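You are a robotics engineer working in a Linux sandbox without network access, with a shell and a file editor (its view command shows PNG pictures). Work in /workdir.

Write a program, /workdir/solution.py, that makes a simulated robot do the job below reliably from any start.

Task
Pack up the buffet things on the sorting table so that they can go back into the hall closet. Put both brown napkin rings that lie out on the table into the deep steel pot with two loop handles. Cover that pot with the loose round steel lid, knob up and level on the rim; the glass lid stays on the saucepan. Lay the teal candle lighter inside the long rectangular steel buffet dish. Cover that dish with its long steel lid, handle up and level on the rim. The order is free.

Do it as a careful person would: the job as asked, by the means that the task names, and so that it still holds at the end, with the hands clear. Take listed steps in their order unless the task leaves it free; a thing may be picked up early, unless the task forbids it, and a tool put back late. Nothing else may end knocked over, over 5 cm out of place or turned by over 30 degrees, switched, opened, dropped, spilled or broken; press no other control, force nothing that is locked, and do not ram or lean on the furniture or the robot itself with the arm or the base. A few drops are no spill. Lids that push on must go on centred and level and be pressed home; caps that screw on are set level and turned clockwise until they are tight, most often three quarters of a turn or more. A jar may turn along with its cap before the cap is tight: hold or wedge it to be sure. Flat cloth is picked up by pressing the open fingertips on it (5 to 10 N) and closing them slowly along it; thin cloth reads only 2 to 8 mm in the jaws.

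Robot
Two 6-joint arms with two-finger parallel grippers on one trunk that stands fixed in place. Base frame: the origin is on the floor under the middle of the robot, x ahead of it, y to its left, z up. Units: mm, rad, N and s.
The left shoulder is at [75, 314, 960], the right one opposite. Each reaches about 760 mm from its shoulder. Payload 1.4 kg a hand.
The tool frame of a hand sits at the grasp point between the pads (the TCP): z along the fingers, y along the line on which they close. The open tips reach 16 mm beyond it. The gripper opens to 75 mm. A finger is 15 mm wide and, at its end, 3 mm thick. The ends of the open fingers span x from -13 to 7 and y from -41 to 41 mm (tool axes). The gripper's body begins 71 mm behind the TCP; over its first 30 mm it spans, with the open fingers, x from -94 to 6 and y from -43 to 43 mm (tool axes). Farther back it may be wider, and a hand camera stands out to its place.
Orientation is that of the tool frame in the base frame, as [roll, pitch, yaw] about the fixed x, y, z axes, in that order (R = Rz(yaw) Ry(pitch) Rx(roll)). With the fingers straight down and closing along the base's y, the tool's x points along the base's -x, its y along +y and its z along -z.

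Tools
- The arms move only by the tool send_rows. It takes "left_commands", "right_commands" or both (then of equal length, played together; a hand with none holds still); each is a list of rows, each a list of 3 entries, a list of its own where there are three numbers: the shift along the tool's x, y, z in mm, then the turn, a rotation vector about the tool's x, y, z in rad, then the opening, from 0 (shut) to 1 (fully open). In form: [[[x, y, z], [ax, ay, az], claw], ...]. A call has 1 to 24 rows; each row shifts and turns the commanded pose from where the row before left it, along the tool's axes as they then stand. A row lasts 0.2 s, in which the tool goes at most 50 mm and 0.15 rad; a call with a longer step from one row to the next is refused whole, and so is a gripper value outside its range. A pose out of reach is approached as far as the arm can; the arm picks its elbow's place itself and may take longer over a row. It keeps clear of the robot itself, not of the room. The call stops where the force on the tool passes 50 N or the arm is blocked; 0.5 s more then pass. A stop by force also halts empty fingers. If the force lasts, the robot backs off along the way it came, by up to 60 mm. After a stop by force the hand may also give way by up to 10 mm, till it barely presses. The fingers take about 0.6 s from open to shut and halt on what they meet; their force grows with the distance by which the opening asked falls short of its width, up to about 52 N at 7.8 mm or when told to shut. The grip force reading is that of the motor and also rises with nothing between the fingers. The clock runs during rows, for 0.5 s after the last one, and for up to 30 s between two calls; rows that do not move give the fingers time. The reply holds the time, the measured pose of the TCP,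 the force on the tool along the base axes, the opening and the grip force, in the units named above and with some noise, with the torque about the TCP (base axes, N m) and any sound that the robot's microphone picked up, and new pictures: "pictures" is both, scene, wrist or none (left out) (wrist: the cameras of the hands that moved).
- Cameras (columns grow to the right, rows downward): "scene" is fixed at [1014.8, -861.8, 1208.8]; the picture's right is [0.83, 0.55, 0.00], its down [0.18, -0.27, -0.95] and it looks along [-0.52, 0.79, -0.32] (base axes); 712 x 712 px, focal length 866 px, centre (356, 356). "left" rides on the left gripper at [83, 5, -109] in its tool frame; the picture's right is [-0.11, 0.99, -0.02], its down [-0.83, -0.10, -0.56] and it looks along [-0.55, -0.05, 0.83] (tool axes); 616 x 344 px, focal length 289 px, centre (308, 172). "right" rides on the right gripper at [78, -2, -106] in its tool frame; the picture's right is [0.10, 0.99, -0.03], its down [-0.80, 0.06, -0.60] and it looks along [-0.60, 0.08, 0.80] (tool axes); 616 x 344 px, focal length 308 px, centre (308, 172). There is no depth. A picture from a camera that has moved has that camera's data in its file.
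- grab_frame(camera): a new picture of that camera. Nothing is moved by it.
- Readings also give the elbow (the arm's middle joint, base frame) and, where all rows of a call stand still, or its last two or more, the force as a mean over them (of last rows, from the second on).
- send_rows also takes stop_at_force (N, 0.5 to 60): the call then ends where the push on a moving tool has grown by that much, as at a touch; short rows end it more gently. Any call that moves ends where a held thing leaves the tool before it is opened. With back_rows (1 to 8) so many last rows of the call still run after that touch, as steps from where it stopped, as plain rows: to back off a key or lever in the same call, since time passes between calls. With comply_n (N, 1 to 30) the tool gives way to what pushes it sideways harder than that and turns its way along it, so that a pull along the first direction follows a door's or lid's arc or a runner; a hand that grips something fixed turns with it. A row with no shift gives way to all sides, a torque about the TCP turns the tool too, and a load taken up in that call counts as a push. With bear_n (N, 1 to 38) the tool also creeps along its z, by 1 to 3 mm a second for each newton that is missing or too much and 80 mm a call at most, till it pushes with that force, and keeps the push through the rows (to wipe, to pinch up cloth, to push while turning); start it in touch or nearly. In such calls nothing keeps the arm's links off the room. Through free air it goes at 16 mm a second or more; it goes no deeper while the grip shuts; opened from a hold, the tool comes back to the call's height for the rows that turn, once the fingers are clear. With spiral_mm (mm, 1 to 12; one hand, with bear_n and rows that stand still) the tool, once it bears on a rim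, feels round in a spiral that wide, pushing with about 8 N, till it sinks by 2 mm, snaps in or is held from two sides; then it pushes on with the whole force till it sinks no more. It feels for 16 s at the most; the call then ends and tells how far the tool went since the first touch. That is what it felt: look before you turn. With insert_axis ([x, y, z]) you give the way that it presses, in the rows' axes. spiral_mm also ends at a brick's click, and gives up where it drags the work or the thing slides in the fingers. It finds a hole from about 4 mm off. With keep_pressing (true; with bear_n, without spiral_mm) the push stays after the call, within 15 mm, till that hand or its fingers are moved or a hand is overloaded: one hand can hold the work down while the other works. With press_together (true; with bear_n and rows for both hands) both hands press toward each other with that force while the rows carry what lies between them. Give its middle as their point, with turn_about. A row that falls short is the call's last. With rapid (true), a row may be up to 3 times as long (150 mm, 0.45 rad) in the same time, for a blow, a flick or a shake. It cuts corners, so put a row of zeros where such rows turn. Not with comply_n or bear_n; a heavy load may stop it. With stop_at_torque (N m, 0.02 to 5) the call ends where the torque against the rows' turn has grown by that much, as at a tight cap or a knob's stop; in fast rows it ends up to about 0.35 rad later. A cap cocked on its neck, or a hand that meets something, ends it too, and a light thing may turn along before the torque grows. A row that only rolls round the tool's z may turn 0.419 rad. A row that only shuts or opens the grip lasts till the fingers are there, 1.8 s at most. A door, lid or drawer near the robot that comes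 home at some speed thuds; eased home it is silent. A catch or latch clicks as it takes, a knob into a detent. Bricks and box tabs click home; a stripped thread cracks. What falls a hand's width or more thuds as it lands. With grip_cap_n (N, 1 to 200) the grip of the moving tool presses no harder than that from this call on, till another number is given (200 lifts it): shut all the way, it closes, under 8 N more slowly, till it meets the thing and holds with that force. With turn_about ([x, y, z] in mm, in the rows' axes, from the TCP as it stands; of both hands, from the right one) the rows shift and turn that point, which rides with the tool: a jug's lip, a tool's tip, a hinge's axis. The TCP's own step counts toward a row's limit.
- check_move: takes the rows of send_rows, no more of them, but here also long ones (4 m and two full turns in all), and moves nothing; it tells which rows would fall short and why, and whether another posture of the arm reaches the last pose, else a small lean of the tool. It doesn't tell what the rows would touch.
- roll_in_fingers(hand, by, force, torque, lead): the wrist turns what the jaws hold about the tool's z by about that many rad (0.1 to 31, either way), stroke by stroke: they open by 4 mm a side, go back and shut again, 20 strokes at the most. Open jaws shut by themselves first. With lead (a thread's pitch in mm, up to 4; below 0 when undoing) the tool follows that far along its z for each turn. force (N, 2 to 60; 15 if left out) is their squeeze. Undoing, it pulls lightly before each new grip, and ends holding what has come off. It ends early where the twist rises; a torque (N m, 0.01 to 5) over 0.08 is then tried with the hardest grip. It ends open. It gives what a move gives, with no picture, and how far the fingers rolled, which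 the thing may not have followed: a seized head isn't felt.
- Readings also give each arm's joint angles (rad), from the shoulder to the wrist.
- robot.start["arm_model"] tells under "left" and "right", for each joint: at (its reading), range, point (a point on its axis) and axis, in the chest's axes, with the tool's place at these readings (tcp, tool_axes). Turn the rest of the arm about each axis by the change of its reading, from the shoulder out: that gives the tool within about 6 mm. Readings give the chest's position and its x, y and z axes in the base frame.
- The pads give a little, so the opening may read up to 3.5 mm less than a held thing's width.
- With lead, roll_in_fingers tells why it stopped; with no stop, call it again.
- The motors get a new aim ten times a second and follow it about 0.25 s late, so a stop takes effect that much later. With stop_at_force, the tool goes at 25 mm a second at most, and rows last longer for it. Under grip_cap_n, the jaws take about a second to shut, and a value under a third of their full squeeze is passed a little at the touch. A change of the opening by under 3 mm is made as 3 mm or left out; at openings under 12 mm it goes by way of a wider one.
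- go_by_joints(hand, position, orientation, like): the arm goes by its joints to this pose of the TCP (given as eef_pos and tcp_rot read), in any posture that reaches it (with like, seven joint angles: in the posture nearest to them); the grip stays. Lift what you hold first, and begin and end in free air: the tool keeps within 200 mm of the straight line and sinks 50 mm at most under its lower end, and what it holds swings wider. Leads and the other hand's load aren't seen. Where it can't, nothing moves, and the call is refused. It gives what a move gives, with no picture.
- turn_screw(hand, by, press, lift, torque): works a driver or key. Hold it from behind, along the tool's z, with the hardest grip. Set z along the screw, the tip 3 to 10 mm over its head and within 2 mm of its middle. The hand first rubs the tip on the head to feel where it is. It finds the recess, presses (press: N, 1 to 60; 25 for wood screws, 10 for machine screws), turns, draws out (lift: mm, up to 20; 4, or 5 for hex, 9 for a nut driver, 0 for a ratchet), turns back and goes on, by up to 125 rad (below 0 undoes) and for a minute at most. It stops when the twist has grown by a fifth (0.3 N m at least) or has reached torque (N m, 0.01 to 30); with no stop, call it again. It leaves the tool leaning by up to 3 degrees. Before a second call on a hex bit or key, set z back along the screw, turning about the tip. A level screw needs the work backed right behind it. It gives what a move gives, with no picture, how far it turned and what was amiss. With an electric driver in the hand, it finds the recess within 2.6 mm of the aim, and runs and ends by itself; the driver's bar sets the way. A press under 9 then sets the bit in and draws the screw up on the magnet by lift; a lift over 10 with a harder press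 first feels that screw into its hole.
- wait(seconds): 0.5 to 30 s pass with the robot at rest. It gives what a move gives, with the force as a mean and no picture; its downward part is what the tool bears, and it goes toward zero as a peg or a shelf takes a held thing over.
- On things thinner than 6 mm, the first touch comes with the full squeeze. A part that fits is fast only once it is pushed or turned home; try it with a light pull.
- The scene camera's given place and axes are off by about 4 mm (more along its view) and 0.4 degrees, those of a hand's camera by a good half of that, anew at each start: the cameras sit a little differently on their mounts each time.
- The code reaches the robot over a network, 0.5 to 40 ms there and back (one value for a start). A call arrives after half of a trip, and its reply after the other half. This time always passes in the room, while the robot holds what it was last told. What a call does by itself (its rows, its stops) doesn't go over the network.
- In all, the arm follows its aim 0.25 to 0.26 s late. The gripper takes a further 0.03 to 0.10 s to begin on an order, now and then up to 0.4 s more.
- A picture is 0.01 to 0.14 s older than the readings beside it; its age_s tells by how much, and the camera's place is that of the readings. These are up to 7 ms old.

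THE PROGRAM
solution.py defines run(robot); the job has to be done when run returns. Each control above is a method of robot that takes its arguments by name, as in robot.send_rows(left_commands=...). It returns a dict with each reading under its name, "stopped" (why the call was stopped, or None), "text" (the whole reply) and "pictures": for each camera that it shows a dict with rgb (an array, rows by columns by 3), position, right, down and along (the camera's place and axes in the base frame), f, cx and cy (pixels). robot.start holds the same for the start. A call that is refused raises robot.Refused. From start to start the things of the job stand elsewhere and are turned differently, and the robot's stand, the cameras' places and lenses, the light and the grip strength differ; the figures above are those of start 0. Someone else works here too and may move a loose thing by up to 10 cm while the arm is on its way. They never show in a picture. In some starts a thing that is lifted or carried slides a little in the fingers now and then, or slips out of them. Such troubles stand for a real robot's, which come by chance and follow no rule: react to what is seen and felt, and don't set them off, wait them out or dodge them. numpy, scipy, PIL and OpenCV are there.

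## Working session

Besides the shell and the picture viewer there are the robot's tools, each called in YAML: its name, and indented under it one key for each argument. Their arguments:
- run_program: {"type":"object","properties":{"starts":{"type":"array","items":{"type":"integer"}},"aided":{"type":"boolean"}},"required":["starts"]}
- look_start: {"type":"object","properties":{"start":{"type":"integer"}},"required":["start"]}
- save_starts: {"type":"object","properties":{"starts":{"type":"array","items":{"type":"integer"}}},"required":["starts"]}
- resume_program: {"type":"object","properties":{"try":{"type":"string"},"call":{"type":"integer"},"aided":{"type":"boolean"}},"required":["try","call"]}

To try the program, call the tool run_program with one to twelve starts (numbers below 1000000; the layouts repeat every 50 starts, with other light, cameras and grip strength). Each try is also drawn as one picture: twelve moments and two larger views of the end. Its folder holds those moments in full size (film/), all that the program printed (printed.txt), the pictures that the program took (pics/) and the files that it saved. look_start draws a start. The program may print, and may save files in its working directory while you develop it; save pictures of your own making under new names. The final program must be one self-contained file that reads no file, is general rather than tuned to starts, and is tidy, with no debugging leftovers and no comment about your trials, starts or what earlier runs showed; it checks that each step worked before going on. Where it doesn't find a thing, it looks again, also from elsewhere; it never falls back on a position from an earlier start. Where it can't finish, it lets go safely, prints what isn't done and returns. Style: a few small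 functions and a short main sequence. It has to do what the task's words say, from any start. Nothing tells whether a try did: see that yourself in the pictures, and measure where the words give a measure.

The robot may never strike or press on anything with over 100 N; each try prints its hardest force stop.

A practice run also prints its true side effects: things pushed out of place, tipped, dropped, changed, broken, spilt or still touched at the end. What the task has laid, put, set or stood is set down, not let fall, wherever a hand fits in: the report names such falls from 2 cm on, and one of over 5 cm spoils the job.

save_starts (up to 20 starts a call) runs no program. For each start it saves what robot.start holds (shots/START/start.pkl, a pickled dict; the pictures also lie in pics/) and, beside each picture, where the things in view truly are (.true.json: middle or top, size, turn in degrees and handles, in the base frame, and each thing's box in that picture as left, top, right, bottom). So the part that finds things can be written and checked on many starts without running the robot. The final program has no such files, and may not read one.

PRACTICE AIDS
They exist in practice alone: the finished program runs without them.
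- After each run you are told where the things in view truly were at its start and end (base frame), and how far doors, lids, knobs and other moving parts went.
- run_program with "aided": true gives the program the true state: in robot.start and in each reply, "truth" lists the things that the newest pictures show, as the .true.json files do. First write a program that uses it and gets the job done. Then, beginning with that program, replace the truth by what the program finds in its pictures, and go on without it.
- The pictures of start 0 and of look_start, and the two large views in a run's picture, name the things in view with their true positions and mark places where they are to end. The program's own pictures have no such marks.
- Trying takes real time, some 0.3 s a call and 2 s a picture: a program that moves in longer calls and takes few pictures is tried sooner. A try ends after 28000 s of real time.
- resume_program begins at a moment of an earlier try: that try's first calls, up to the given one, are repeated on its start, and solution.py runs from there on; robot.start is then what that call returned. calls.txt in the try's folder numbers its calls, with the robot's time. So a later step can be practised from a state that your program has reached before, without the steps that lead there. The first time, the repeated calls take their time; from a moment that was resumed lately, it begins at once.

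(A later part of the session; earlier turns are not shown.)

```bash
cd /workdir && cat src/p1.py src/p2.py
```

```text
"""Packs the buffet things: rings into the pot, lighter into the dish, a lid on each.

The things are found by matching their outlines in the pictures. One Kalman filter holds their
poses together with the errors of the joints and cameras. Grips and paths are searched for reach
and clearance, and every step is checked by sight. Units: mm and rad; poses are 4x4 matrices.
"""
import contextlib
import copy
import itertools
from dataclasses import dataclass

import cv2
import numpy as np
from numpy.linalg import inv, norm
from scipy.spatial.transform import Rotation

DEG = np.pi / 180
RNG = np.random.default_rng(0)


# ---------------------------------------------------------------- geometry

def rigid(x=0, y=0, z=0, rx=0, ry=0, rz=0):
    """The pose with this shift and rotation vector; arrays give a stack of poses."""
    v = np.stack(np.broadcast_arrays(x, y, z, rx, ry, rz), -1).astype(float)
    pose = np.zeros(v.shape[:-1] + (4, 4))
    turn = Rotation.from_rotvec(v[..., 3:].reshape(-1, 3)).as_matrix()
    pose[..., :3, :3] = turn.reshape(v.shape[:-1] + (3, 3))
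    pose[..., :3, 3], pose[..., 3, 3] = v[..., :3], 1
    return pose


def between(a, b):
    """Shift and rotation vector that lead from pose a to pose b, in the axes of a."""
    step = inv(a) @ b
    turn = Rotation.from_matrix(step[..., :3, :3].reshape(-1, 3, 3)).as_rotvec()
    return np.concatenate([step[..., :3, 3], turn.reshape(step.shape[:-2] + (3,))], -1)


def turned(pose, vectors):
    return vectors @ np.swapaxes(pose[..., :3, :3], -1, -2)


def placed(pose, points):
    return turned(pose, points) + pose[..., None, :3, 3]


def unit(v):
    return v / (np.sqrt((v * v).sum(-1, keepdims=True)) + 1e-9)


def ramp(values, start, end):
    return ((values - start) / (end - start)).clip(0, 1)


def heading(pose):
    return np.arctan2(pose[..., 1, 0], pose[..., 0, 0])


def grid(xs, ys, zs):
    return np.stack(np.meshgrid(xs, ys, zs), -1).reshape(-1, 3).astype(float)


def search(cost, count, size):
    """The choices from -1 to 1 that cost least, and that cost: the best of random ones are bred."""
    tries = RNG.uniform(-1, 1, (4 * size, count))
    for spread in (0.3, 0.2, 0.12, 0.07, 0.04, 0.02, 0):
        costs = cost(tries.T)
        best = tries[np.argsort(costs)[:size // 12]]
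        tries = np.vstack([best, RNG.normal(best.repeat(11, 0), spread).clip(-1, 1)])
    return best[0], costs.min()


# ---------------------------------------------------------------- the robot's build

SIDE = {"left": 1, "right": -1}
ROOT = {hand: np.array([60.0, 300.0 * side, 960.0]) for hand, side in SIDE.items()}
FLANGE_TO_TOOL = rigid(ry=np.pi) @ rigid(44, 0, 166.3)
UPPER_ARM, FOREARM, FOREARM_BEND = 264, np.hypot(245, 60), np.arctan2(60, 245)
JOINT_RANGE = np.array([[-2.5, -1.53, 0.03, -1.53, -1.53, -2.05], [2.5, 2.05, 3.05, 1.53, 1.53, 2.05]])
STIFFNESS = np.array([80, 80, 80, 10, 10, 10])  # N m per rad
OPEN = 75.0


def forward(hand, joints):
    swing, shoulder, elbow, pitch, tilt, roll = np.moveaxis(joints, -1, 0)
    return (rigid(*ROOT[hand], rz=swing) @ rigid(20, ry=shoulder) @ rigid(z=UPPER_ARM, ry=elbow - np.pi / 2)
            @ rigid(245, 0, 60, ry=pitch - np.pi / 2) @ rigid(z=-74, rx=tilt) @ rigid(rz=roll) @ FLANGE_TO_TOOL)


def inverse(hand, pose):
    """Joint angles for tool poses, and how much reach is to spare (about mm, below 0 if none)."""
    flange = pose @ inv(FLANGE_TO_TOOL)
    x, y, z = np.moveaxis(flange[..., :3, 3] - ROOT[hand], -1, 0)
    swing = np.arctan2(y, x)
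    m = rigid(rz=-swing) @ flange
    pitch, tilt = np.arctan2(m[..., 0, 2], m[..., 2, 2]), -np.arcsin(m[..., 1, 2].clip(-1, 1))
    roll = np.arctan2(m[..., 1, 0], m[..., 1, 1])
    out, up = np.hypot(x, y) - 20 + 74 * np.sin(pitch), z + 74 * np.cos(pitch)
    span = np.hypot(out, up)
    fold = np.arccos(((span ** 2 - UPPER_ARM ** 2 - FOREARM ** 2) / (2 * UPPER_ARM * FOREARM)).clip(-1, 1))
    shoulder = np.arctan2(out, up) - np.arctan2(FOREARM * np.sin(fold), UPPER_ARM + FOREARM * np.cos(fold))
    elbow = fold + FOREARM_BEND
    joints = np.stack([swing, shoulder, elbow, pitch + np.pi - shoulder - elbow, tilt, roll], -1)
    to_stop = np.minimum(joints - JOINT_RANGE[0], JOINT_RANGE[1] - joints).min(-1)
    return joints, np.minimum(UPPER_ARM + FOREARM - span, 100 * (to_stop - 0.05))


def feasible(joints):
    """The nearest joint angles that are in range, with the elbow not quite stretched."""
    return (joints + max(0, FOREARM_BEND + 0.24 - joints[2]) * np.array([0, -0.5, 1, -0.5, 0, 0])).clip(*JOINT_RANGE)


def sag(hand, joints):
    """How far the joints must be aimed off to hold up one newton."""
    return (forward(hand, joints + 1e-3 * np.eye(6)) - forward(hand, joints))[:, 2, 3] / STIFFNESS


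def hand_parts(opening):
    """Points on the convex parts of a hand, in its tool frame: fingers, body, wrist and camera."""
    sections = [(16, -5, 3), (6, -15, 5), (-8, -28, 8), (-20, -41, 13), (-33, -57, 21),
                (-46, -92, 27), (-66, -92, 27)]
    fingers = [np.vstack([grid(np.linspace(front, 7, 3), side * (opening / 2 + np.array([0, thick])), z)
                          for z, front, thick in sections]) for side in (1, -1)]
    body = grid(np.linspace(-94, 6, 5), [-43, 0, 43], [-62, -82])
    wrist = grid([-74, -44, -14], [-30, 30], [-82, -260])
    camera = np.vstack([grid(np.arange(10, 80, 8), 0, -113), grid([78, 90, 102], [-20, 20], [-105, -130])])
    return fingers + [body, wrist, camera]


def robot_parts(hand, joints, opening):
    """Points on the convex parts of an arm, its hand and the mast, in the base frame."""
    shoulder = rigid(*ROOT[hand], rz=joints[0]) @ rigid(20, ry=joints[1])
    elbow = shoulder @ rigid(z=UPPER_ARM, ry=joints[2] - np.pi / 2)
    chain = [ROOT[hand] - [0, 0, 60], shoulder[:3, 3], elbow[:3, 3], *placed(elbow, grid([55, 245], 0, 60))]
    ball, mast = 40 * unit(grid([-1, 0, 1], [-1, 0, 1], [-1, 0, 1])), grid([-52, -18], [-17, 17], [890, 1500])
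    links = [np.vstack([a + ball, b + ball]) for a, b in zip(chain, chain[1:])]
    return [mast, *links, *(placed(forward(hand, joints), part) for part in hand_parts(opening))]


# ---------------------------------------------------------------- the things' shapes

def loop(a, b, r, z, n, bulge=0, at=(0, 0)):
    """Edge points (place, direction, bulge) at distance r round a level rectangle of half sides a, b."""
    angles = np.linspace(0, np.pi / 2, 90) + np.arange(4)[:, None] * np.pi / 2
    corners = np.array([[a, b], [-a, b], [-a, -b], [a, -b]])[:, None]
    line = (corners + r * np.stack([np.cos(angles), np.sin(angles)], -1)).reshape(-1, 2)
    way = np.r_[0, np.cumsum(norm(np.roll(line, -1, 0) - line, axis=1))]
    x, y, angle = (np.interp((np.arange(n) + 0.5) / n * way[-1], way, v) for v in
                   (np.r_[line[:, 0], line[0, 0]], np.r_[line[:, 1], line[0, 1]], np.r_[angles.ravel(), 2 * np.pi]))
    return np.stack(np.broadcast_arrays(x + at[0], y + at[1], z, -np.sin(angle), np.cos(angle), 0, bulge), -1)


def rod(start, end, radius, n):
    """Edge points on both flanks of a cylinder."""
    along = unit(np.subtract(end, start))
    return np.array([[*p, *(sign * along), radius] for sign in (1, -1) for p in np.linspace(start, end, n)])


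def pot_handles(n):
    return np.vstack([rod((s * 108, -15, 108), (s * 108, 15, 108), 4, n + 1) for s in (1, -1)]
                     + [rod((s * 86, y, 108), (s * 98, y, 108), 4, n) for s in (1, -1) for y in (28.5, -28.5)])


@dataclass(eq=False)
class Shape:
    """A kind of thing, in a frame at the middle of its foot."""
    edges: np.ndarray   # see loop and rod
    face: np.ndarray    # points that show its colour
    colour: str
    solids: list        # (x, y, a, b, inner r, outer r, top): upright walls round rectangles
    size_doubt: float = 0.005
    roughness: float = 0.4
    covered: np.ndarray = None  # the edges of a container that can't be mistaken for those of its lid

    def __post_init__(self):
        self.foot = np.vstack([loop(a, b, r, 0, int(4 + (a + b + r) / 8), at=(x, y))[:, :3]
                               for x, y, a, b, _, r, _ in self.solids])
        self.foot = self.foot[self.distance(self.foot + [0, 0, 1], filled=True) > -1]

    def distance(self, points, filled=False):
        """How far points lie outside the shape, or outside its filled ground plan; below 0 inside."""
        px, py, pz = np.moveaxis(points, -1, 0)
        gaps = []
        for x, y, a, b, inner, outer, top in self.solids:
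            r = np.sqrt((abs(px - x) - a).clip(0) ** 2 + (abs(py - y) - b).clip(0) ** 2)
            gaps.append(r - outer if filled else np.maximum.reduce([inner - r, r - outer, pz - top, -pz - 3]))
        return np.minimum.reduce(gaps)


FULL = -99
RING = Shape(
    np.vstack([loop(0, 0, 22.5, 27, 16), loop(0, 0, 22, 0.5, 16), rod((0, 0, 6), (0, 0, 22), 23.2, 3)]),
    np.vstack([loop(0, 0, 19, 23, 8), loop(0, 0, 19, 10, 8)])[:, :3], "brown",
    [(0, 0, 0, 0, 19, 23.5, 28)], size_doubt=0.05, roughness=0.8)
ON_ITS_SIDE = rigid(z=23, rx=90 * DEG) @ rigid(z=-14)
ROLLED_RING = Shape(
    np.hstack([placed(ON_ITS_SIDE, RING.edges[:, :3]), turned(ON_ITS_SIDE, RING.edges[:, 3:6]), RING.edges[:, 6:]]),
    placed(ON_ITS_SIDE, RING.face), "brown",
    [(0, 0, 21, 12, FULL, 2, 32), (0, 0, 11, 12, FULL, 2, 42)], size_doubt=0.05, roughness=1.5)
POT = Shape(
    np.vstack([loop(0, 0, 83, 121, 36), loop(0, 0, 75.5, 121.5, 36), rod((0, 0, 20), (0, 0, 95), 76, 5),
               pot_handles(2)]),
    loop(0, 0, 62, 121, 16)[:, :3], "steel",
    [(0, 0, 0, 0, 74, 82, 122), (0, 0, 0, 0, FULL, 74, 3)] + [(s * 96, 0, 12, 28, FULL, 5, 112) for s in (1, -1)],
    covered=pot_handles(4))
POT_LID = Shape(
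    np.vstack([loop(0, 0, 83, 4.7, 48), loop(0, 0, 10.5, 45, 14, bulge=6)]),
    loop(0, 0, 70, 8, 16)[:, :3], "steel",
    [(0, 0, 0, 0, FULL, 83, 6), (0, 0, 0, 0, FULL, 50, 14), (0, 0, 0, 0, FULL, 16.5, 52)])
DISH = Shape(
    np.vstack([loop(117.5, 43.2, 45, 64, 64), loop(117.5, 43.2, 31.5, 64, 48), loop(119.7, 44.8, 18.5, 2, 32)]),
    loop(117, 43, 25, 64, 16)[:, :3], "steel",
    [(0, 0, 117.5, 43, 29, 45, 64), (0, 0, 117.5, 43, 22, 30, 30), (0, 0, 117.5, 43, FULL, 22, 3)],
    covered=np.empty((0, 7)))
DISH_LID = Shape(
    np.vstack([loop(117, 42.7, 45.5, 1, 72), rod((-38, 0, 70), (38, 0, 70), 4.5, 9)]
              + [rod((x, 0, 48), (x, 0, 60), 4.5, 3) for x in (50, -50)]),
    loop(100, 30, 10, 42, 16)[:, :3], "steel",
    [(0, 0, 117, 43, FULL, 45, 2), (0, 0, 117, 43, FULL, 28, 22), (0, 0, 117, 43, FULL, 12, 42),
     (0, 0, 50, 0, FULL, 5, 75)])
LIGHTER = Shape(
    np.vstack([loop(41, 3.5, 0.5, 9, 28, bulge=8.5), rod((60, 3.5, 8.5), (174, 3.5, 8.5), 3.5, 8),
               rod((-41.5, 5, 9), (-41.5, -5, 9), 8.5, 3)[:3], rod((12, -36, 9), (38, -36, 9), 1.8, 4)]),
    grid([-48, -45, -40, -28, -14, 0, 14, 44], [-3, 3], 10), "teal",
    [(0, 0, 47, 8, FULL, 4, 20), (115, 3, 60, 0, FULL, 4, 13), (25, -26, 22, 10, FULL, 3, 13)], roughness=2.5)
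SHAPES = {"pot": [POT], "pot lid": [POT_LID], "ring 1": [RING, ROLLED_RING], "ring 2": [RING, ROLLED_RING],
          "dish": [DISH], "dish lid": [DISH_LID], "lighter": [LIGHTER]}
CONTAINER = {"ring 1": "pot", "ring 2": "pot", "lighter": "dish", "dish lid": "dish", "pot lid": "pot"}


# ---------------------------------------------------------------- matching shapes in a picture

@dataclass
class Eye:
    """Where a picture was taken from; the pose of a hand's camera is in the tool's frame."""
    camera: str
    pose: np.ndarray
    joints: np.ndarray


class Picture:
    """A picture made ready for matching. Poses here are in the camera's frame."""
    DIRECTIONS = 12

    def __init__(self, eye, data, scale=1):
        self.eye, self.f, self.centre = eye, scale * data["f"], scale * np.array([data["cx"], data["cy"]])
        rgb = cv2.resize(np.asarray(data["rgb"], np.float32), None, None, scale, scale, cv2.INTER_AREA)
        self.rgb = cv2.GaussianBlur(rgb, (0, 0), 0.8)
        self.size = np.array(self.rgb.shape[1::-1])
        self.tones = self.rgb @ np.float32([[0.33, 0.33, 0.33], [1.5, 0, -1.5], [2, -2, 0]]).T
        self.light = cv2.GaussianBlur(self.tones[..., 0], (0, 0), 3) + 20
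        self.clear = np.pad(np.ones(self.size[::-1] - 6, np.uint8), 3)
        self.edges, self.colours = self.edge_maps(), self.colour_maps()
        self.half = Picture(eye, data, 0.5) if scale == 1 else None

    def edge_maps(self):
        """Per direction, how surely an edge runs at a pixel: sharp, and spread for searching."""
        gx, gy = (cv2.Sobel(self.tones, -1, *d) / (8 * self.light[..., None]) for d in ((1, 0), (0, 1)))
        xx, xy, yy = ((a * b).sum(2) for a, b in ((gx, gx), (gx, gy), (gy, gy)))
        total = xx + yy + 1e-9
        strength = total / (total + 0.018 ** 2) * np.sqrt(total / cv2.dilate(total, np.ones((3, 3))))
        angles = np.arange(self.DIRECTIONS) * np.pi / self.DIRECTIONS
        sharp = [(strength * ((c * c * xx + 2 * c * s * xy + s * s * yy) / total) ** 4).astype(np.float32)
                 for c, s in zip(np.cos(angles), np.sin(angles))]
        return np.array(sharp), np.array([cv2.blur(cv2.dilate(m, np.ones((5, 5))), (5, 5)) for m in sharp])

    def colour_maps(self):
        """How much each pixel looks like steel, a ring or the lighter, judged against the table's wood."""
        log = np.log(self.rgb + 4)
        tint = np.dstack([log.mean(2), log[..., 0] - log[..., 2], log[..., 0] - log[..., 1]])
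        warm = tint[(tint[..., 1] > 0.2) & (tint[..., 1] < 1.3)]
        warmth = warm[:, 0] + np.log(warm[:, 1])
        wood = np.median(warm[warmth >= np.quantile(warmth, 0.88)], 0) if len(warm) else 0
        bright, yellow, red = np.moveaxis(tint - wood, 2, 0)
        brown = ramp(bright, -0.25, -0.6) * ramp(red + 0.3 * yellow, -0.14, -0.02)
        return {"steel": ramp(yellow, -0.06, -0.2) * (red > -0.5),
                "teal": ramp(red, -0.17, -0.4) * (red < 0.45 * yellow),
                "brown": np.maximum(brown, 0.7 * ramp(bright, -1.3, -1.7))}

    def pixels(self, points):
        return points[..., :2] / points[..., 2:].clip(1) * self.f + self.centre

    def cells(self, points):
        u = self.pixels(points).clip(0, self.size - 1).astype(int)
        return u[..., 1], u[..., 0]

    def cover(self, points):
        """Leaves out what lies behind a convex body."""
        if points[:, 2].min() > 20:
            outline = cv2.convexHull(self.pixels(points).astype(np.int32))
            cv2.fillConvexPoly(self.clear, outline, 0)
            cv2.polylines(self.clear, [outline], True, 0, 7)

    def outline(self, edges, pose):
        """Where edge points appear, and the normals of the outline there."""
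        points = placed(pose, edges[:, :3])
        normals = unit(np.cross(points, turned(pose, edges[:, 3:6])))
        return points + normals * edges[:, 6:], normals

    def edge_fit(self, edges, poses, spread=0, hidden_weight=0.05):
        """How well the picture's edges bear out each pose, from 0 to 1."""
        points, normals = self.outline(edges, poses)
< truncated lines 304-355 >
...xis=2).mean(1) > 3
            order, marks = order[apart], marks[apart]
        return chosen

    def match(self, shape, edges, expected, doubt):
        """The best fit near an expected pose, sought widely and then narrowly: edge fit, pose and information."""
        best = 0, expected, np.zeros((6, 6))
        for width, reaches in ((1.6, (6, 4, 3, 2, 2)), (0.8, (4, 3, 2, 2))):
            slips = RNG.standard_normal((1500, 6)) * RNG.uniform(0, width, (1500, 1))
            poses = best[1] @ rigid(*np.linalg.cholesky(inv(inv(doubt) + best[2] / 3000)) @ slips.T)
            for start in [best[1], *poses[self.candidates(shape, edges, poses, 3)]]:
                pose, information = self.align(edges, expected, doubt, start, reaches)
                best = max(best, (self.edge_fit(edges, pose), pose, information), key=lambda fit: fit[0])
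        return best


# ---------------------------------------------------------------- what the robot believes

JOINT_ERROR = np.array([1, 1.5, 1.5, 2, 2, 3.5]) * DEG
JOINT_PLAY = np.array([0.2, 0.25, 0.3, 0.4, 0.4, 0.5]) * DEG
CAMERA_ERROR = np.array([3, 3, 6, 0.4 * DEG, 0.4 * DEG, 0.4 * DEG])
MATCH_ERROR = np.array([1, 1, 1, 0.5 * DEG, 0.5 * DEG, 0.3 * DEG])
LYING = np.array([20, 20, 0.5, 0.1 * DEG, 0.1 * DEG, 8 * DEG])
ASKEW = np.array([20, 20, 15, 6 * DEG, 6 * DEG, 8 * DEG])
NUDGE = np.array([1.5, 1.5, 0, 0, 0, 0.5 * DEG])
SLIP = np.array([0.5, 0.5, 0.5, 0.5 * DEG, 0.5 * DEG, 0.3 * DEG])
FAINT, SURE, PLAIN = 0.36, 0.45, 0.56     # grades of how well a thing shows
FAR = 40


@dataclass
class Find:
    """A thing that a picture seems to show."""
    score: float
    name: str
    shape: Shape
    eye: Eye
    seeming: np.ndarray     # its pose in the camera's frame
    spread: np.ndarray


class World:
    """A Kalman filter over the things' poses, the table's height and the robot's own errors."""

    def __init__(self):
        spreads = {"table": [12], "scene camera": CAMERA_ERROR}
        for hand in SIDE:
            spreads |= {hand: JOINT_ERROR, hand + " play": JOINT_PLAY, hand + " camera": 0.55 * CAMERA_ERROR}
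        self.shapes = {name: shapes[0] for name, shapes in SHAPES.items()}
        for name, shape in self.shapes.items():
            spreads |= {name: LYING, name + " size": [shape.size_doubt]}
        ends = np.cumsum([len(s) for s in spreads.values()])
        self.slot = {key: slice(end - len(s), end) for (key, s), end in zip(spreads.items(), ends)}
        self.state = np.zeros(ends[-1])
        self.doubt = np.diag(np.concatenate(list(spreads.values())) ** 2)
        self.things = {}    # name: (the table, hand or thing that carries it, pose on that)
        self.lost = set(SHAPES)
        self.joints, self.opening = {}, {}

    def twin(self):
        """A copy to try an assumption on."""
        twin = copy.copy(self)
        vars(twin).update({key: value.copy() for key, value in vars(self).items()})
        return twin

    def read(self, reply):
        """Takes the arms' readings; the farther a joint has gone, the less is known of its play."""
        for hand in SIDE:
            turn = Rotation.from_euler("xyz", reply[hand + "_tcp_rot"]).as_rotvec()
            joints = inverse(hand, rigid(*reply[hand + "_eef_pos"], *turn))[0]
            gone = norm(joints - self.joints.get(hand, joints))
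            self.forget(hand + " play", JOINT_PLAY, keep=np.exp(-gone))
            self.joints[hand], self.opening[hand] = joints, reply[hand + "_opening"]

    def forget(self, key, spread, keep=0.0):
        slot = self.slot[key]
        self.state[slot] *= keep
        self.doubt[slot] *= keep
        self.doubt[:, slot] *= keep
        self.doubt[slot, slot] += (1 - keep ** 2) * np.diag(np.square(spread))

    def loosen(self, name, spread):
        self.doubt[self.slot[name], self.slot[name]] += np.diag(np.square(spread))

    def put(self, name, carrier, pose, spread):
        """From now on the thing is thought to be at about this pose and to go with its carrier."""
        TRACE("put", self, name, carrier, pose, spread)  #DEV
        self.things[name] = carrier, inv(self.pose(carrier)) @ pose
        self.forget(name, spread)
        self.lost.discard(name)

    def known(self, *carriers):
        """The things whose place is known; if carriers are given, those on them."""
        return [name for name, (carrier, _) in self.things.items()
                if not {name, carrier} & self.lost and (carrier in carriers or not carriers)]

    def posture(self, hand, state=None):
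        """The true joint angles of an arm."""
        state = self.state if state is None else state
        return self.joints[hand] + state[..., self.slot[hand]] + state[..., self.slot[hand + " play"]]

    def pose(self, key, state=None):
        """The true pose of the table, a hand's tool or a thing."""
        own = (self.state if state is None else state).T[self.slot[key]]
        if key == "table":
            return rigid(z=800 + own[0])
        if key in SIDE:
            return forward(key, self.posture(key, state))
        carrier, pose = self.things[key]
        return self.pose(carrier, state) @ pose @ rigid(*own)

    def camera(self, eye, state=None):
        hand, pose = eye.camera, eye.pose
        if hand in SIDE:
            pose = forward(hand, eye.joints + self.posture(hand, state) - self.joints[hand]) @ pose
        return pose @ rigid(*(self.state if state is None else state).T[self.slot[eye.camera + " camera"]])

    def predict(self, eye, name):
        """Where the thing's nominal shape should seem to be, the slopes of that, and its covariance."""
        states = self.state + 1e-4 * np.eye(len(self.state) + 1, len(self.state))
        poses = inv(self.camera(eye, states)) @ self.pose(name, states)
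        poses[:, :3, 3] /= 1 + states[:, self.slot[name + " size"]]
        slopes, noise = between(poses[-1], poses[:-1]).T / 1e-4, self.shapes[name].roughness * MATCH_ERROR
        return poses[-1], slopes, slopes @ self.doubt @ slopes.T + np.diag(noise ** 2)

    def gap(self, points, but=()):
        """How far points lie from the known things, up to FAR."""
        gaps = np.full(points.shape[:-1], FAR, np.float32)
        x, y, z = np.moveaxis(points, -1, 0).astype(np.float32, order="C")
        for name in set(self.known()) - set(but):
            pose, shape = self.pose(name), self.shapes[name]
            outline = placed(pose, np.vstack([shape.foot, shape.edges[:, :3]])).astype(np.float32)
            low, high = outline.min(0) - FAR, outline.max(0) + FAR
            near = np.nonzero((x > low[0]) & (x < high[0]) & (y > low[1]) & (y < high[1]) & (z < high[2]))
            gaps[near] = np.minimum(gaps[near], shape.distance(placed(inv(pose), points[near])))
        return gaps

    def has_room(self, name):
        """Whether a thing lies clear of the others."""
        core = np.vstack([self.shapes[name].foot * share + [0, 0, 6] for share in (0.3, 0.8)])
        for other in set(self.known()) - {name, *self.known(name)}:
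            local = placed(inv(self.pose(other)) @ self.pose(name), core)
            inside = self.shapes[other].distance(local, filled=CONTAINER.get(name) != other) < 0
            if (inside & (abs(local[:, 2]) < 20)).any():
                return False
        return True

    def picture(self, camera, data):
        """A picture with the robot left out."""
        pose = np.eye(4)
        pose[:3] = np.column_stack([data[key] for key in ("right", "down", "along", "position")])
        if camera in SIDE:
            pose = inv(forward(camera, self.joints[camera])) @ pose
        picture = Picture(Eye(camera, pose, self.joints.get(camera)), data)
        for hand in SIDE:
            for part in robot_parts(hand, self.posture(hand), self.opening[hand]):
                for version in (picture, picture.half):
                    version.cover(placed(inv(self.camera(picture.eye)), part))
        return picture

    def unhidden(self, picture, name):
        """The thing's edge points that aren't hidden or seen end on."""
        shape, pose, camera = self.shapes[name], self.pose(name), self.camera(picture.eye)
        edges = shape.covered if name + " lid" in self.known(name) else shape.edges
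        points = placed(camera, picture.outline(edges, inv(camera) @ pose)[0])
        rays = unit(camera[:3, 3] - points)
        samples = points[:, None] + rays[:, None] * np.arange(4, 260, 4)[:, None]
        own = shape.distance(placed(inv(pose), samples)).min(1) + 2.5 * (edges[:, 6] > 0)
        end_on = abs((rays * turned(pose, edges[:, 3:6])).sum(1)) > 0.975
        return edges[(np.minimum(self.gap(samples, but=[name]).min(1), own) > 0) & ~end_on]

    def observe(self, picture, name, learn=True):
        """Looks for a thing where it should be: how well it shows, and its pose. None if out of sight.

        A match counts for less the wider it was sought and the farther it lies from what was expected.
        """
        shape, edges = self.shapes[name], self.unhidden(picture, name)
        expected, slopes, doubt = self.predict(picture.eye, name)
        if picture.clear[picture.cells(placed(expected, edges[:, :3]))].sum() < max(0.2 * len(shape.edges), 15):
            return None, None
        version = picture.half if expected[2, 3] < 200 else picture
        fit, pose, information = version.match(shape, edges, expected, doubt)
        step, width = between(expected, pose), np.diag(self.doubt)[self.slot[name]][0] / LYING[0] ** 2
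        if shape.colour == "teal":
            fit *= min(1, 2 * picture.colour_fit(shape, pose))
        TRACE("observe", self, picture, name, edges, expected, pose, fit, step @ inv(doubt) @ step, learn)  #DEV
        fit -= 0.1 * min(1, width) + 0.01 * max(0, step @ inv(doubt) @ step - 8)
        if learn and fit >= SURE:
            gain = self.doubt @ slopes.T @ inv(doubt)
            self.state += gain @ step
            self.doubt -= gain @ (doubt - inv(inv(doubt) + information)) @ gain.T
        return fit, pose

    def measure(self, pictures, name):
        """Learns a thing's pose in the way that suits all pictures best; tells how well each camera shows it."""
        trials = []
        for looseness, first in itertools.product((1, 6), range(len(pictures))):
            twin = self.twin()
            twin.loosen(name, looseness * (NUDGE if name in self.known("table") else SLIP))
            fits = {p.eye.camera: twin.observe(p, name)[0] for p in pictures[first:] + pictures[:first]}
            fits = {camera: fit for camera, fit in fits.items() if fit is not None}
            trials.append((sum(max(fit, SURE) for fit in fits.values()) - 0.01 * looseness, fits, twin))
            if min(fits.values(), default=1) > 0.62:
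                break
        _, fits, twin = max(trials, key=lambda trial: trial[0])
        TRACE("measure", name, {c: round(float(f), 2) for c, f in fits.items()}, twin, [round(float(t[0]), 2) for t in trials])  #DEV
        self.state, self.doubt = twin.state, twin.doubt
        return fits

    def found_pose(self, find):
        """Where a find puts its thing: flat on the table, unless it may lie askew."""
        camera = self.camera(find.eye)
        ray = turned(camera, find.seeming[:3, 3])
        place = camera[:3, 3] + ray * (self.pose("table") - camera)[2, 3] / ray[2]
        return camera @ find.seeming if find.spread is ASKEW else rigid(*place, rz=heading(camera @ find.seeming))

    def accept(self, find):
        """Puts a thing where a find shows it, and tells whether there is room for it."""
        self.shapes[find.name] = find.shape
        self.put(find.name, "table", self.found_pose(find), find.spread)
        return self.has_room(find.name)

    def discover(self, picture, name, shape, guesses, spread=LYING, count=4):
        """The best finds of a thing among guessed poses on the table."""
        pixels = picture.pixels(placed(inv(self.camera(picture.eye)) @ self.pose("table"), guesses[:, :3, 3]))
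        guesses = guesses[((pixels > 0) & (pixels < picture.size)).all(1)]
        states = RNG.multivariate_normal(self.state, self.doubt, 200, method="eigh")
        views = inv(self.camera(picture.eye, states)) @ self.pose("table", states)
        seeming = views[np.arange(len(guesses)) % 200] @ guesses
        coarse = picture.half if shape.colour == "steel" else picture
        twin, finds, spins = self.twin(), [], rigid(rz=np.arange(0, 180 if shape is POT else 1, 6) * DEG)
        for i in coarse.candidates(shape, shape.edges[::2], seeming, count) if len(guesses) else []:
            find = Find(1, name, shape, picture.eye, seeming[i], spread)
            for _ in range(2):
                twin.accept(find)
                fit, pose = twin.observe(picture, name, learn=False)
                if fit is None or fit < 0.22:
                    break
                find.score = fit * picture.trust(shape, pose)
                find.seeming = pose @ spins[picture.edge_fit(shape.edges, pose @ spins, 0, 0.3).argmax()]
            else:
                finds += [find] if find.score > FAINT and twin.accept(find) else []
        return finds

    def better_place(self, picture, name):
        """A find near a thing's place on the table that shows better than that place, if there is one."""
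        shape, old = self.shapes[name], self.pose(name)
        fit, pose = self.observe(picture, name, learn=False)
        if fit is None or fit > 0.72:
            return None
        here = Find(fit * picture.trust(shape, pose), name, shape, picture.eye, pose, LYING)
        x, y, turn = RNG.uniform(-1, 1, (3, 8000)) * [[112], [112], [0.38]]
        guesses = rigid(old[0, 3] + x, old[1, 3] + y, rz=heading(old) + turn)
        best = max([here, *self.discover(picture, name, shape, guesses, count=3)], key=lambda find: find.score)
        old, new = (placed(pose, shape.edges[:, :3])
                    for pose in (self.found_pose(here) if fit >= SURE else old, self.found_pose(best)))
        apart = norm(old[:, None] - new, axis=2).min(1).max() > 15
        best is here or TRACE("better", picture.eye.camera, name, round(here.score, 2), round(best.score, 2), apart)  #DEV
        return best if best is not here and best.score > 0.42 and apart else None

    def has_moved(self, pictures, name):
        """If the pictures together show a thing better somewhere near than in its place, it is put there."""
        def evidence(world):
            return sum(max(fit - SURE, -0.2) for fit in world.measure(pictures, name).values())

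        for picture in pictures:
            find, twin = self.better_place(picture, name), self.twin()
            find and twin.accept(find) and TRACE("evidence", name, round(evidence(twin.twin()), 2), round(evidence(self.twin()), 2))  #DEV
            if find and twin.accept(find) and evidence(twin) > evidence(self) + 0.15:
                vars(self).update(vars(twin))
                return True
        return False
```

```bash
cd /workdir && sed -n 55,125p src/p2.py
```

```text
    def cells(self, points):
        u = self.pixels(points).clip(0, self.size - 1).astype(int)
        return u[..., 1], u[..., 0]

    def cover(self, points):
        """Leaves out what lies behind a convex body."""
        if points[:, 2].min() > 20:
            outline = cv2.convexHull(self.pixels(points).astype(np.int32))
            cv2.fillConvexPoly(self.clear, outline, 0)
            cv2.polylines(self.clear, [outline], True, 0, 7)

    def outline(self, edges, pose):
        """Where edge points appear, and the normals of the outline there."""
        points = placed(pose, edges[:, :3])
        normals = unit(np.cross(points, turned(pose, edges[:, 3:6])))
        return points + normals * edges[:, 6:], normals

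    def edge_fit(self, edges, poses, spread=0, hidden_weight=0.05):
        """How well the picture's edges bear out each pose, from 0 to 1."""
        points, normals = self.outline(edges, poses)
        bins = np.rint(np.arctan2(normals[..., 1], normals[..., 0]) / np.pi * self.DIRECTIONS).astype(int)
        cells = self.cells(points)
        seen, found = self.clear[cells], self.edges[spread][(bins % self.DIRECTIONS, *cells)]
        return (found * seen).mean(-1) / (hidden_weight + (1 - hidden_weight) * seen.mean(-1))

    def colour_fit(self, shape, poses):
        """How well the picture's colours bear out each pose, from 0.25 to 1."""
        cells = self.cells(placed(poses, shape.face))
        seen = self.clear[cells]
        return 1 - 0.75 * ((1 - self.colours[shape.colour][cells]) * seen).sum(-1) / (seen.sum(-1) + 0.1)

    def trust(self, shape, pose):
        """How far an edge fit at this pose counts, going by the colour and by how much shows."""
        shown = self.clear[self.cells(placed(pose, shape.edges[:, :3]))].mean()
        return self.colour_fit(shape, pose) * (0.6 + 0.4 * shown)

    def edge_offsets(self, pixels, normals, reach):
        """How far along its normal the likeliest edge lies from each pixel, and whether there is one."""
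        steps = np.arange(-reach - 1, reach + 1.01, 0.25)
        at = (pixels[:, None] + normals[:, None] * steps[:, None] - 0.5).astype(np.float32)
        tones, light = (cv2.remap(m, at, None, cv2.INTER_LINEAR, borderMode=cv2.BORDER_REPLICATE)
                        for m in (self.tones, self.light))
        slope = norm(tones[:, 6:] - tones[:, :-6], axis=2) / light[:, 3:-3]
        inner, steps = slope[:, 1:-1], steps[4:-4]
        peaks = (inner >= slope[:, 2:]) & (inner > slope[:, :-2])
        worth = peaks * inner / (inner + 0.15) * np.exp(-(steps / reach) ** 2)
        return steps[worth.argmax(1)], worth.max(1) > 0.13

    def align(self, edges, expected, doubt, pose, reaches):
        """Draws a pose onto the picture's edges. Returns it with the information gained."""
        nudges, prior, information = rigid(*np.eye(6) * 1e-4), inv(doubt), np.zeros((6, 6))
        for reach in reaches:
            points, normals = self.outline(edges, pose)
            pixels, normals = self.pixels(points), unit(normals[:, :2])
            offsets, found = self.edge_offsets(pixels, normals, reach)
            weights = found * self.clear[self.cells(points)] / (1 + (3 * offsets / reach) ** 2) / 1.5
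            slopes = ((self.pixels(self.outline(edges, pose @ nudges)[0]) - pixels) * normals).sum(2) / 1e-4
            information = slopes * weights @ slopes.T
            pull = slopes * weights @ offsets - prior @ between(expected, pose)
            pose = pose @ rigid(*np.linalg.solve(information + prior, pull))
        return pose, information

    def candidates(self, shape, edges, poses, count):
        """Indices of the poses that fit best and differ from each other."""
        chunks = np.array_split(poses.astype(np.float32), len(poses) // 4000 + 1)
        scores = np.concatenate([self.edge_fit(edges.astype(np.float32), chunk, 1, 0.3) * self.colour_fit(shape, chunk)
                                 for chunk in chunks])
        order = np.argsort(-scores)[:60 * count]
        marks, chosen = np.sort(self.pixels(placed(poses[order], edges[:, :3])), axis=1), []
        while len(order) and len(chosen) < count:
            chosen.append(order[0])
```

```bash
cd /workdir && cat src/p3.py
```

```text
# ---------------------------------------------------------------- planning

class Mishap(Exception):
    """A step didn't go as planned."""


class Moved(Mishap):
    """A thing was seen in a new place."""


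def leaning(sideways, forwards):
    """A tool that points down, but for these leans in degrees."""
    return rigid(rx=sideways * DEG) @ rigid(ry=np.pi - forwards * DEG)


@dataclass
class Handling:
    """How a thing is put away. Grips and seats turn choices from -1 to 1 into poses."""
    width: float        # between the pads
    opening: float      # of the fingers as they come down
    weight: float       # in N, roughly
    level: float        # the height in its container at which it comes to rest
    grips: callable     # the tool on the thing
    seats: callable     # the thing on that level


HANDLING = {
    RING: Handling(
        6, 38, 0, 3,
        lambda u: (rigid(rz=np.pi * u[0]) @ rigid(6 * u[2], 21 * np.sign(u[1]), 18)
                   @ leaning(6 * u[3], 20 + 22 * u[4] + 6 * u[5].clip(0)) @ rigid(2, 0, -8)),
        lambda u: (rigid(48 * u[1], 48 * u[2], 9 * np.hypot(u[3], u[4]) + 6 * u[5].clip(0), rz=np.pi * u[0])
                   @ rigid(rx=0.38 * u[3], ry=0.38 * u[4]))),
    ROLLED_RING: Handling(
        28, 54, 0, 3,
        lambda u: rigid(z=23, rz=np.pi * (u[0] > 0)) @ leaning(20 * u[3], 15 + 27 * u[4]) @ rigid(2, 0, -12),
        lambda u: (rigid(48 * u[1], 48 * u[2], 23 + 5 * abs(u[3]) + 6 * u[5].clip(0), rz=np.pi * u[0])
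                   @ rigid(rx=0.38 * u[3], ry=0.8 * u[4]) @ rigid(z=-23))),
    LIGHTER: Handling(
        22, 42, 0.5, 3,
        lambda u: (rigid(np.where(u[1] < 0.5, -24, 72) + 6 * u[2], 3 * (u[1] >= 0.5), 10, rz=np.pi * (u[0] > 0))
                   @ leaning(20 * u[3], 15 + 27 * u[4]) @ rigid(0, 0, -9)),
        lambda u: rigid(np.where(u[0] > 0, 63, -63) + 12 * u[2], 35 * u[1], rz=np.pi * (u[0] > 0) + 0.2 * u[3])),
    DISH_LID: Handling(
        10, 42, 3.8, 65,
        lambda u: (rigid(4 * u[2], 0, 70, rz=np.pi * (u[0] > 0))
                   @ leaning(20 * u[3], 15 + 27 * u[4] + 10 * u[5].clip(0)) @ rigid(6, 0, -2)),
        lambda u: rigid(rz=np.pi * (u[0] > 0))),
    POT_LID: Handling(
        33, 65, 2, 122,
        lambda u: (rigid(z=45, rz=np.pi * u[0])
                   @ leaning(4 * u[3], 20 + 22 * u[4] + 12 * u[5].clip(0)) @ rigid(5, 0, -3)),
        lambda u: rigid(rz=np.pi * u[0])),
}
REST = np.array([0, -0.2, 1.6, 1.4, 0, 0])
WATCHING = np.array([0, -0.3, 1.7, 1.12, 0, 0])
LINE_OF_SIGHT = np.linspace([20, 0, -27], [82, 0, -108], 12)
UNSAFE = 80     # a plan that costs more would run into something


class Planner:
    """Weighs poses by reach and clearance. The way from the robot to each thing is taken as free."""

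    def __init__(self, world):
        self.world, self.unknown = world, np.ones((200, 200), np.uint8)
        self.note_free(grid([-300, 380], [-700, 700], 0))

    @staticmethod
    def cells(points):
        return (points[..., :2] / 10 + 100).clip(0, 199).astype(np.int32)

    def note_free(self, points):
        way = np.vstack([points, grid(0, [-600, 600], 0)])
        cv2.fillConvexPoly(self.unknown, cv2.convexHull(self.cells(way)), 0)
        self.astray = 10 * cv2.distanceTransform(self.unknown, cv2.DIST_L2, 5)

    def crowding(self, points, but=()):
        """The cost of sets of points for coming near the things, the table and unknown ground."""
        height = points[..., 2] - self.world.pose("table")[2, 3]
        column, row = np.moveaxis(self.cells(points), -1, 0)
        from_unknown = np.maximum(35 - self.astray[row, column] / 4, height - 230).clip(8)
        gaps = (self.world.gap(points, but), height + 10, from_unknown)
        return sum(np.exp((10 - gap.min(-1).clip(-20)) / 4) for gap in gaps)

    def strain(self, hand, poses, opening, but=()):
        """The cost of tool poses for lack of reach and of room."""
        spare = inverse(hand, poses)[1]
        return ((12 - spare).clip(0) / 5) ** 2 + self.crowding(placed(poses, np.vstack(hand_parts(opening))), but)

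    def cramping(self, name, seats):
        """The cost of seats inside a container; a ring keeps away from the other, or leaves it room."""
        world, cost = self.world, 0
        if "ring" in name:
            others = [other for other in world.known("pot") if other != name]
            avoided, wanted = (others[0], 62) if others else ("pot", 44)
            cost = ((wanted - norm(seats[:, :2, 3] - world.pose(avoided)[:2, 3], axis=1)).clip(0) / 4) ** 2
        return cost + 0.5 * self.crowding(placed(rigid(z=20) @ seats, world.shapes[name].foot), [name])

    def transfer(self, hand, name):
        """The best grip (unless the thing is held already) and seat."""
        world, handling, held = self.world, HANDLING[self.world.shapes[name]], name in self.world.known(hand)
        thing, container, tool = (world.pose(key) for key in (name, CONTAINER[name], hand))

        def grips(u):
            return inv(thing) @ tool if held else handling.grips(u[6:])

        def cost(u):
            seats = container @ rigid(z=handling.level) @ handling.seats(u)
            total = 0.3 * (u[[3, 4, 5, 8, 9, 10]] ** 2).sum(0) + 8 * u[11].clip(0)
            total += 0 if "lid" in name else self.cramping(name, seats)
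            for height, weight in ((0, 1), (30, 0.5)):
                total += weight * self.strain(hand, rigid(z=height) @ seats @ grips(u), handling.width + 8, [name])
                if not held:
                    tools = rigid(z=height) @ thing @ grips(u)
                    total += weight * self.strain(hand, tools, handling.opening, [name] * (name == "lighter"))
                    total += weight * self.crowding(placed(tools, LINE_OF_SIGHT), [name])
            return total

        u, least = search(cost, 12, 360 if held else 1200)
        TRACE("transfer", name, round(least, 1))  #DEV
        if least > UNSAFE:
            raise Mishap(f"there is no safe way to move the {name}")
        return grips(u), handling.seats(u)

    def route(self, hand, goal, opening):
        """Postures along a clear way to a posture, by two points in between; a load stays over the table."""
        world, start, load = self.world, self.world.posture(hand), self.world.known(hand)
        held = [placed(inv(world.pose(hand)) @ world.pose(name), world.shapes[name].foot) for name in load]
        body = np.vstack(hand_parts(opening) + held).astype(np.float32)
        table_edge = min(forward(hand, end)[0, 3] for end in (start, goal)) if load else -np.inf

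        def ways(u):
            corners, lack = [np.tile(start, (u.shape[1], 1))], 0
            for share, (along, x, y, z, lean) in ((0.2, u[:5]), (0.8, u[5:])):
                pose = forward(hand, start + (goal - start) * (share + 0.35 * along[:, None]).clip(0, 1))
                detour = rigid(170 * x * abs(x), 80 * y * abs(y), 170 * z * abs(z))
                joints, spare = inverse(hand, detour @ pose @ rigid(ry=0.3 * lean * abs(lean)))
                corners, lack = corners + [joints], lack + ((6 - spare).clip(0) / 3) ** 2 + 0.1 * lean ** 2
            return np.concatenate([np.linspace(a, b, 9)[1:] for a, b in zip(corners, corners[1:] + [goal])]), lack

        def cost(u):
            joints, lack = ways(u)
            points = placed(forward(hand, np.insert(joints, 0, start, 0)).astype(np.float32), body)
            steps = norm(np.diff(points[:, :, ::30], axis=0), axis=3).mean(2)
            lack += (((table_edge - points[:, :, 0, 0]).clip(0) / 15) ** 2).mean(0)
            return lack + (steps * 0.002 + (0.3 + steps / 25) * self.crowding(points[1:], load)).sum(0)

        u, least = search(cost, 10, 120)
        TRACE("route", hand, round(least, 1))  #DEV
        return ways(u[:, None])[0][:, 0]

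    def viewpoint(self, picture, points):
        """A posture, high over the things, from which the picture's camera sees the points well."""
        hand, world = picture.eye.camera, self.world

        def postures(u):
            return [0, 0.4, 1.2, 0.9, 0, 0] + u.T * [0.9, 0.8, 0.8, 0.55, 0.6, 1.8]

        def cost(u):
            poses = forward(hand, postures(u))
            eyes = poses @ picture.eye.pose
            rays = eyes[:, None, :3, 3] - points
            samples = points[:, None] + unit(rays)[:, :, None] * np.arange(40, 170, 7)[:, None]
            seen = inner[picture.cells(placed(inv(eyes), points))] * (world.gap(samples).min(2) > 0)
            middle, too_low = rays.mean(1), (world.pose("table")[2, 3] + 200 - poses[:, 2, 3]).clip(0)
            return (self.strain(hand, rigid(z=-30) @ poses, OPEN) + too_low - 10 * seen.mean(1) - 3 * unit(middle)[:, 2]
                    + ((norm(middle, axis=1) - 300) / 150) ** 2 + 0.2 * ((postures(u) - REST) ** 2).sum(1))

        inner = cv2.erode(picture.clear, np.ones((25, 25)))
        return postures(search(cost, 6, 120)[0])


# ---------------------------------------------------------------- acting

@contextlib.contextmanager
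def reporting(step):
    """Prints what goes wrong in a step instead of ending the program."""
    try:
        yield
    except (Mishap, ValueError) as trouble:
        print(f"{step}: {trouble}")


class Worker:
    """Moves the hands and takes pictures, and keeps the world's state in step with them."""
    FRICTION = np.array([0.22, 0.55, 0.35, 0.28, 0.35, 0.32]) * DEG

    def __init__(self, robot):
        self.robot, self.world = robot, World()
        self.world.read(robot.start)
        self.planner = Planner(self.world)
        self.aim, self.claw = dict(self.world.joints), dict.fromkeys(SIDE, OPEN)
        self.lead, self.lift = dict.fromkeys(SIDE, 0), dict.fromkeys(SIDE, 0)
        self.open_views = {hand: self.picture(hand) for hand in SIDE}
        self.taken_from, self.left_at = None, {}
        self.surveys, self.least_fit = 0, FAINT

    def send(self, hand, aims):
        """Commands these joint angles, a row for each; raises at a stop or if the load is gone."""
        poses = forward(hand, np.array([self.aim[hand], *aims]))
        rows = [[row[:3], row[3:], self.claw[hand] / OPEN] for row in between(poses[:-1], poses[1:]).tolist()]
        for first in range(0, len(rows), 24):
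            try:
                reply = self.robot.send_rows(**{hand + "_commands": rows[first:first + 24]})
            except self.robot.Refused as refusal:
                raise Mishap(refusal) from refusal
            self.world.read(reply)
            self.aim[hand] = aims[first:first + 24][-1]
            if reply["stopped"] or "out of reach" in reply["text"]:
                self.aim[hand], self.lead[hand], self.lift[hand] = self.world.joints[hand], 0, 0
            TRACE("sent", self, hand, reply, first + 24 >= len(rows))  #DEV
            for name in self.world.known(hand):
                if self.world.opening[hand] < 2 or "left the tool" in (reply["stopped"] or ""):
                    self.left_at[name] = self.world.pose(name)
                    self.world.lost.add(name)
                    raise Mishap(f"the {name} is not between the fingers")
            if reply["stopped"]:
                raise Mishap(reply["stopped"])

    def follow(self, hand, way, stride):
        """Goes through true postures by stride mm a row; the aim makes up for friction and load."""
        start = self.world.posture(hand)
        way = np.vstack([start] + [np.linspace(a, b, 9)[1:] for a, b in zip([start, *way], way)])
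        steps = between(forward(hand, way[:-1]), forward(hand, way[1:]))
        gone = np.r_[0, np.maximum(norm(steps[:, :3], axis=1), 320 * norm(steps[:, 3:], axis=1)).cumsum()]
        paces = np.r_[0, 0.3, 0.6, np.ones(int(gone[-1] / stride)), 0.5, 0.2].cumsum()
        way = np.array([np.interp(paces / paces[-1] * gone[-1], gone, angles) for angles in way.T]).T
        weight = sum(HANDLING[self.world.shapes[name]].weight for name in self.world.known(hand))
        aims, friction = [self.aim[hand]], self.FRICTION * (1 + 0.12 * weight)
        for step, posture in zip(np.diff(way, axis=0), way[1:]):
            lead = (self.lead[hand] + (2 * step).clip(-0.007, 0.007)).clip(-friction, friction)
            lift = (self.lift[hand] + weight * sag(hand, posture)) / 2
            aims.append(feasible(aims[-1] + step + lead - self.lead[hand] + lift - self.lift[hand]))
            self.lead[hand], self.lift[hand] = lead, lift
        self.send(hand, aims[1:])
        TRACE("  miss", np.round(self.world.pose(hand)[:3, 3] - forward(hand, way[-1])[:3, 3], 1), np.round((self.world.posture(hand) - way[-1]) / DEG, 1), "of %.0f" % gone[-1])  #DEV

    def travel(self, hand, goal, stride=36, short_by=0):
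        """Goes round what is in the way to a true posture, or to short_by mm before it."""
        if norm(goal - self.world.posture(hand)) > 0.03:
            way = self.planner.route(hand, goal, self.claw[hand] or self.world.opening[hand])
            places = forward(hand, way)[:, :3, 3]
            to_go = np.maximum.accumulate(norm(places - places[-1], axis=1)[::-1])[::-1]
            if to_go[0] >= short_by:
                self.follow(hand, way[to_go >= short_by], stride)

    def reach(self, hand, pose, within=np.inf, stride=9):
        """Goes straight to a true pose nearby, and again if the soft joints end too far off."""
        for _ in range(3):
            self.follow(hand, [inverse(hand, pose)[0]], stride)
            if norm((self.world.pose(hand) - pose)[:3, 3] * [1, 1, 0.5]) < within:
                break

    def rise(self, hand, height):
        self.reach(hand, rigid(z=height) @ self.world.pose(hand), within=8)

    def relax(self, hand):
        """Stops bearing or pressing, so that a load comes to rest on what is under it."""
        self.lead[hand] = self.lift[hand] = 0
        self.send(hand, np.linspace(self.aim[hand], feasible(self.world.joints[hand]), 5)[1:])

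    def set_claw(self, hand, opening):
        self.claw[hand] = opening
        self.send(hand, [self.aim[hand]] * 3)

    def picture(self, camera):
        return self.world.picture(camera, self.robot.grab_frame(camera=camera)["pictures"][camera])

    def look(self, cameras, *needed):
        """Measures things and checks their neighbours; raises if one has moved or is gone.

        Tells whether a hand's camera saw the last of the things.
        """
        TRACE("before", self, cameras, needed)  #DEV
        world, pictures = self.world, [self.picture(camera) for camera in cameras]
        near = [name for name in world.known("table") if norm((world.pose(name) - world.pose(needed[0]))[:2, 3]) < 280]
        for name in near:
            if world.has_moved(pictures, name):
                print("moved", name, true_error(world, name))  #DEV
                raise Moved(f"the {name} has moved")
        for name in needed:
            carrier = world.things[name][0]
            if carrier in SHAPES:
                world.measure(pictures, carrier)
            fits = world.measure(pictures, name)
            TRACE("look", self, {name: max(fits.values(), default=0) >= SURE})  #DEV
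            if carrier not in SIDE and fits.keys() & SIDE and max(fits.values()) < self.least_fit:
                raise Mishap(f"the {name} is not where it was")
        return any(fits.get(hand, 0) >= SURE for hand in SIDE)
```

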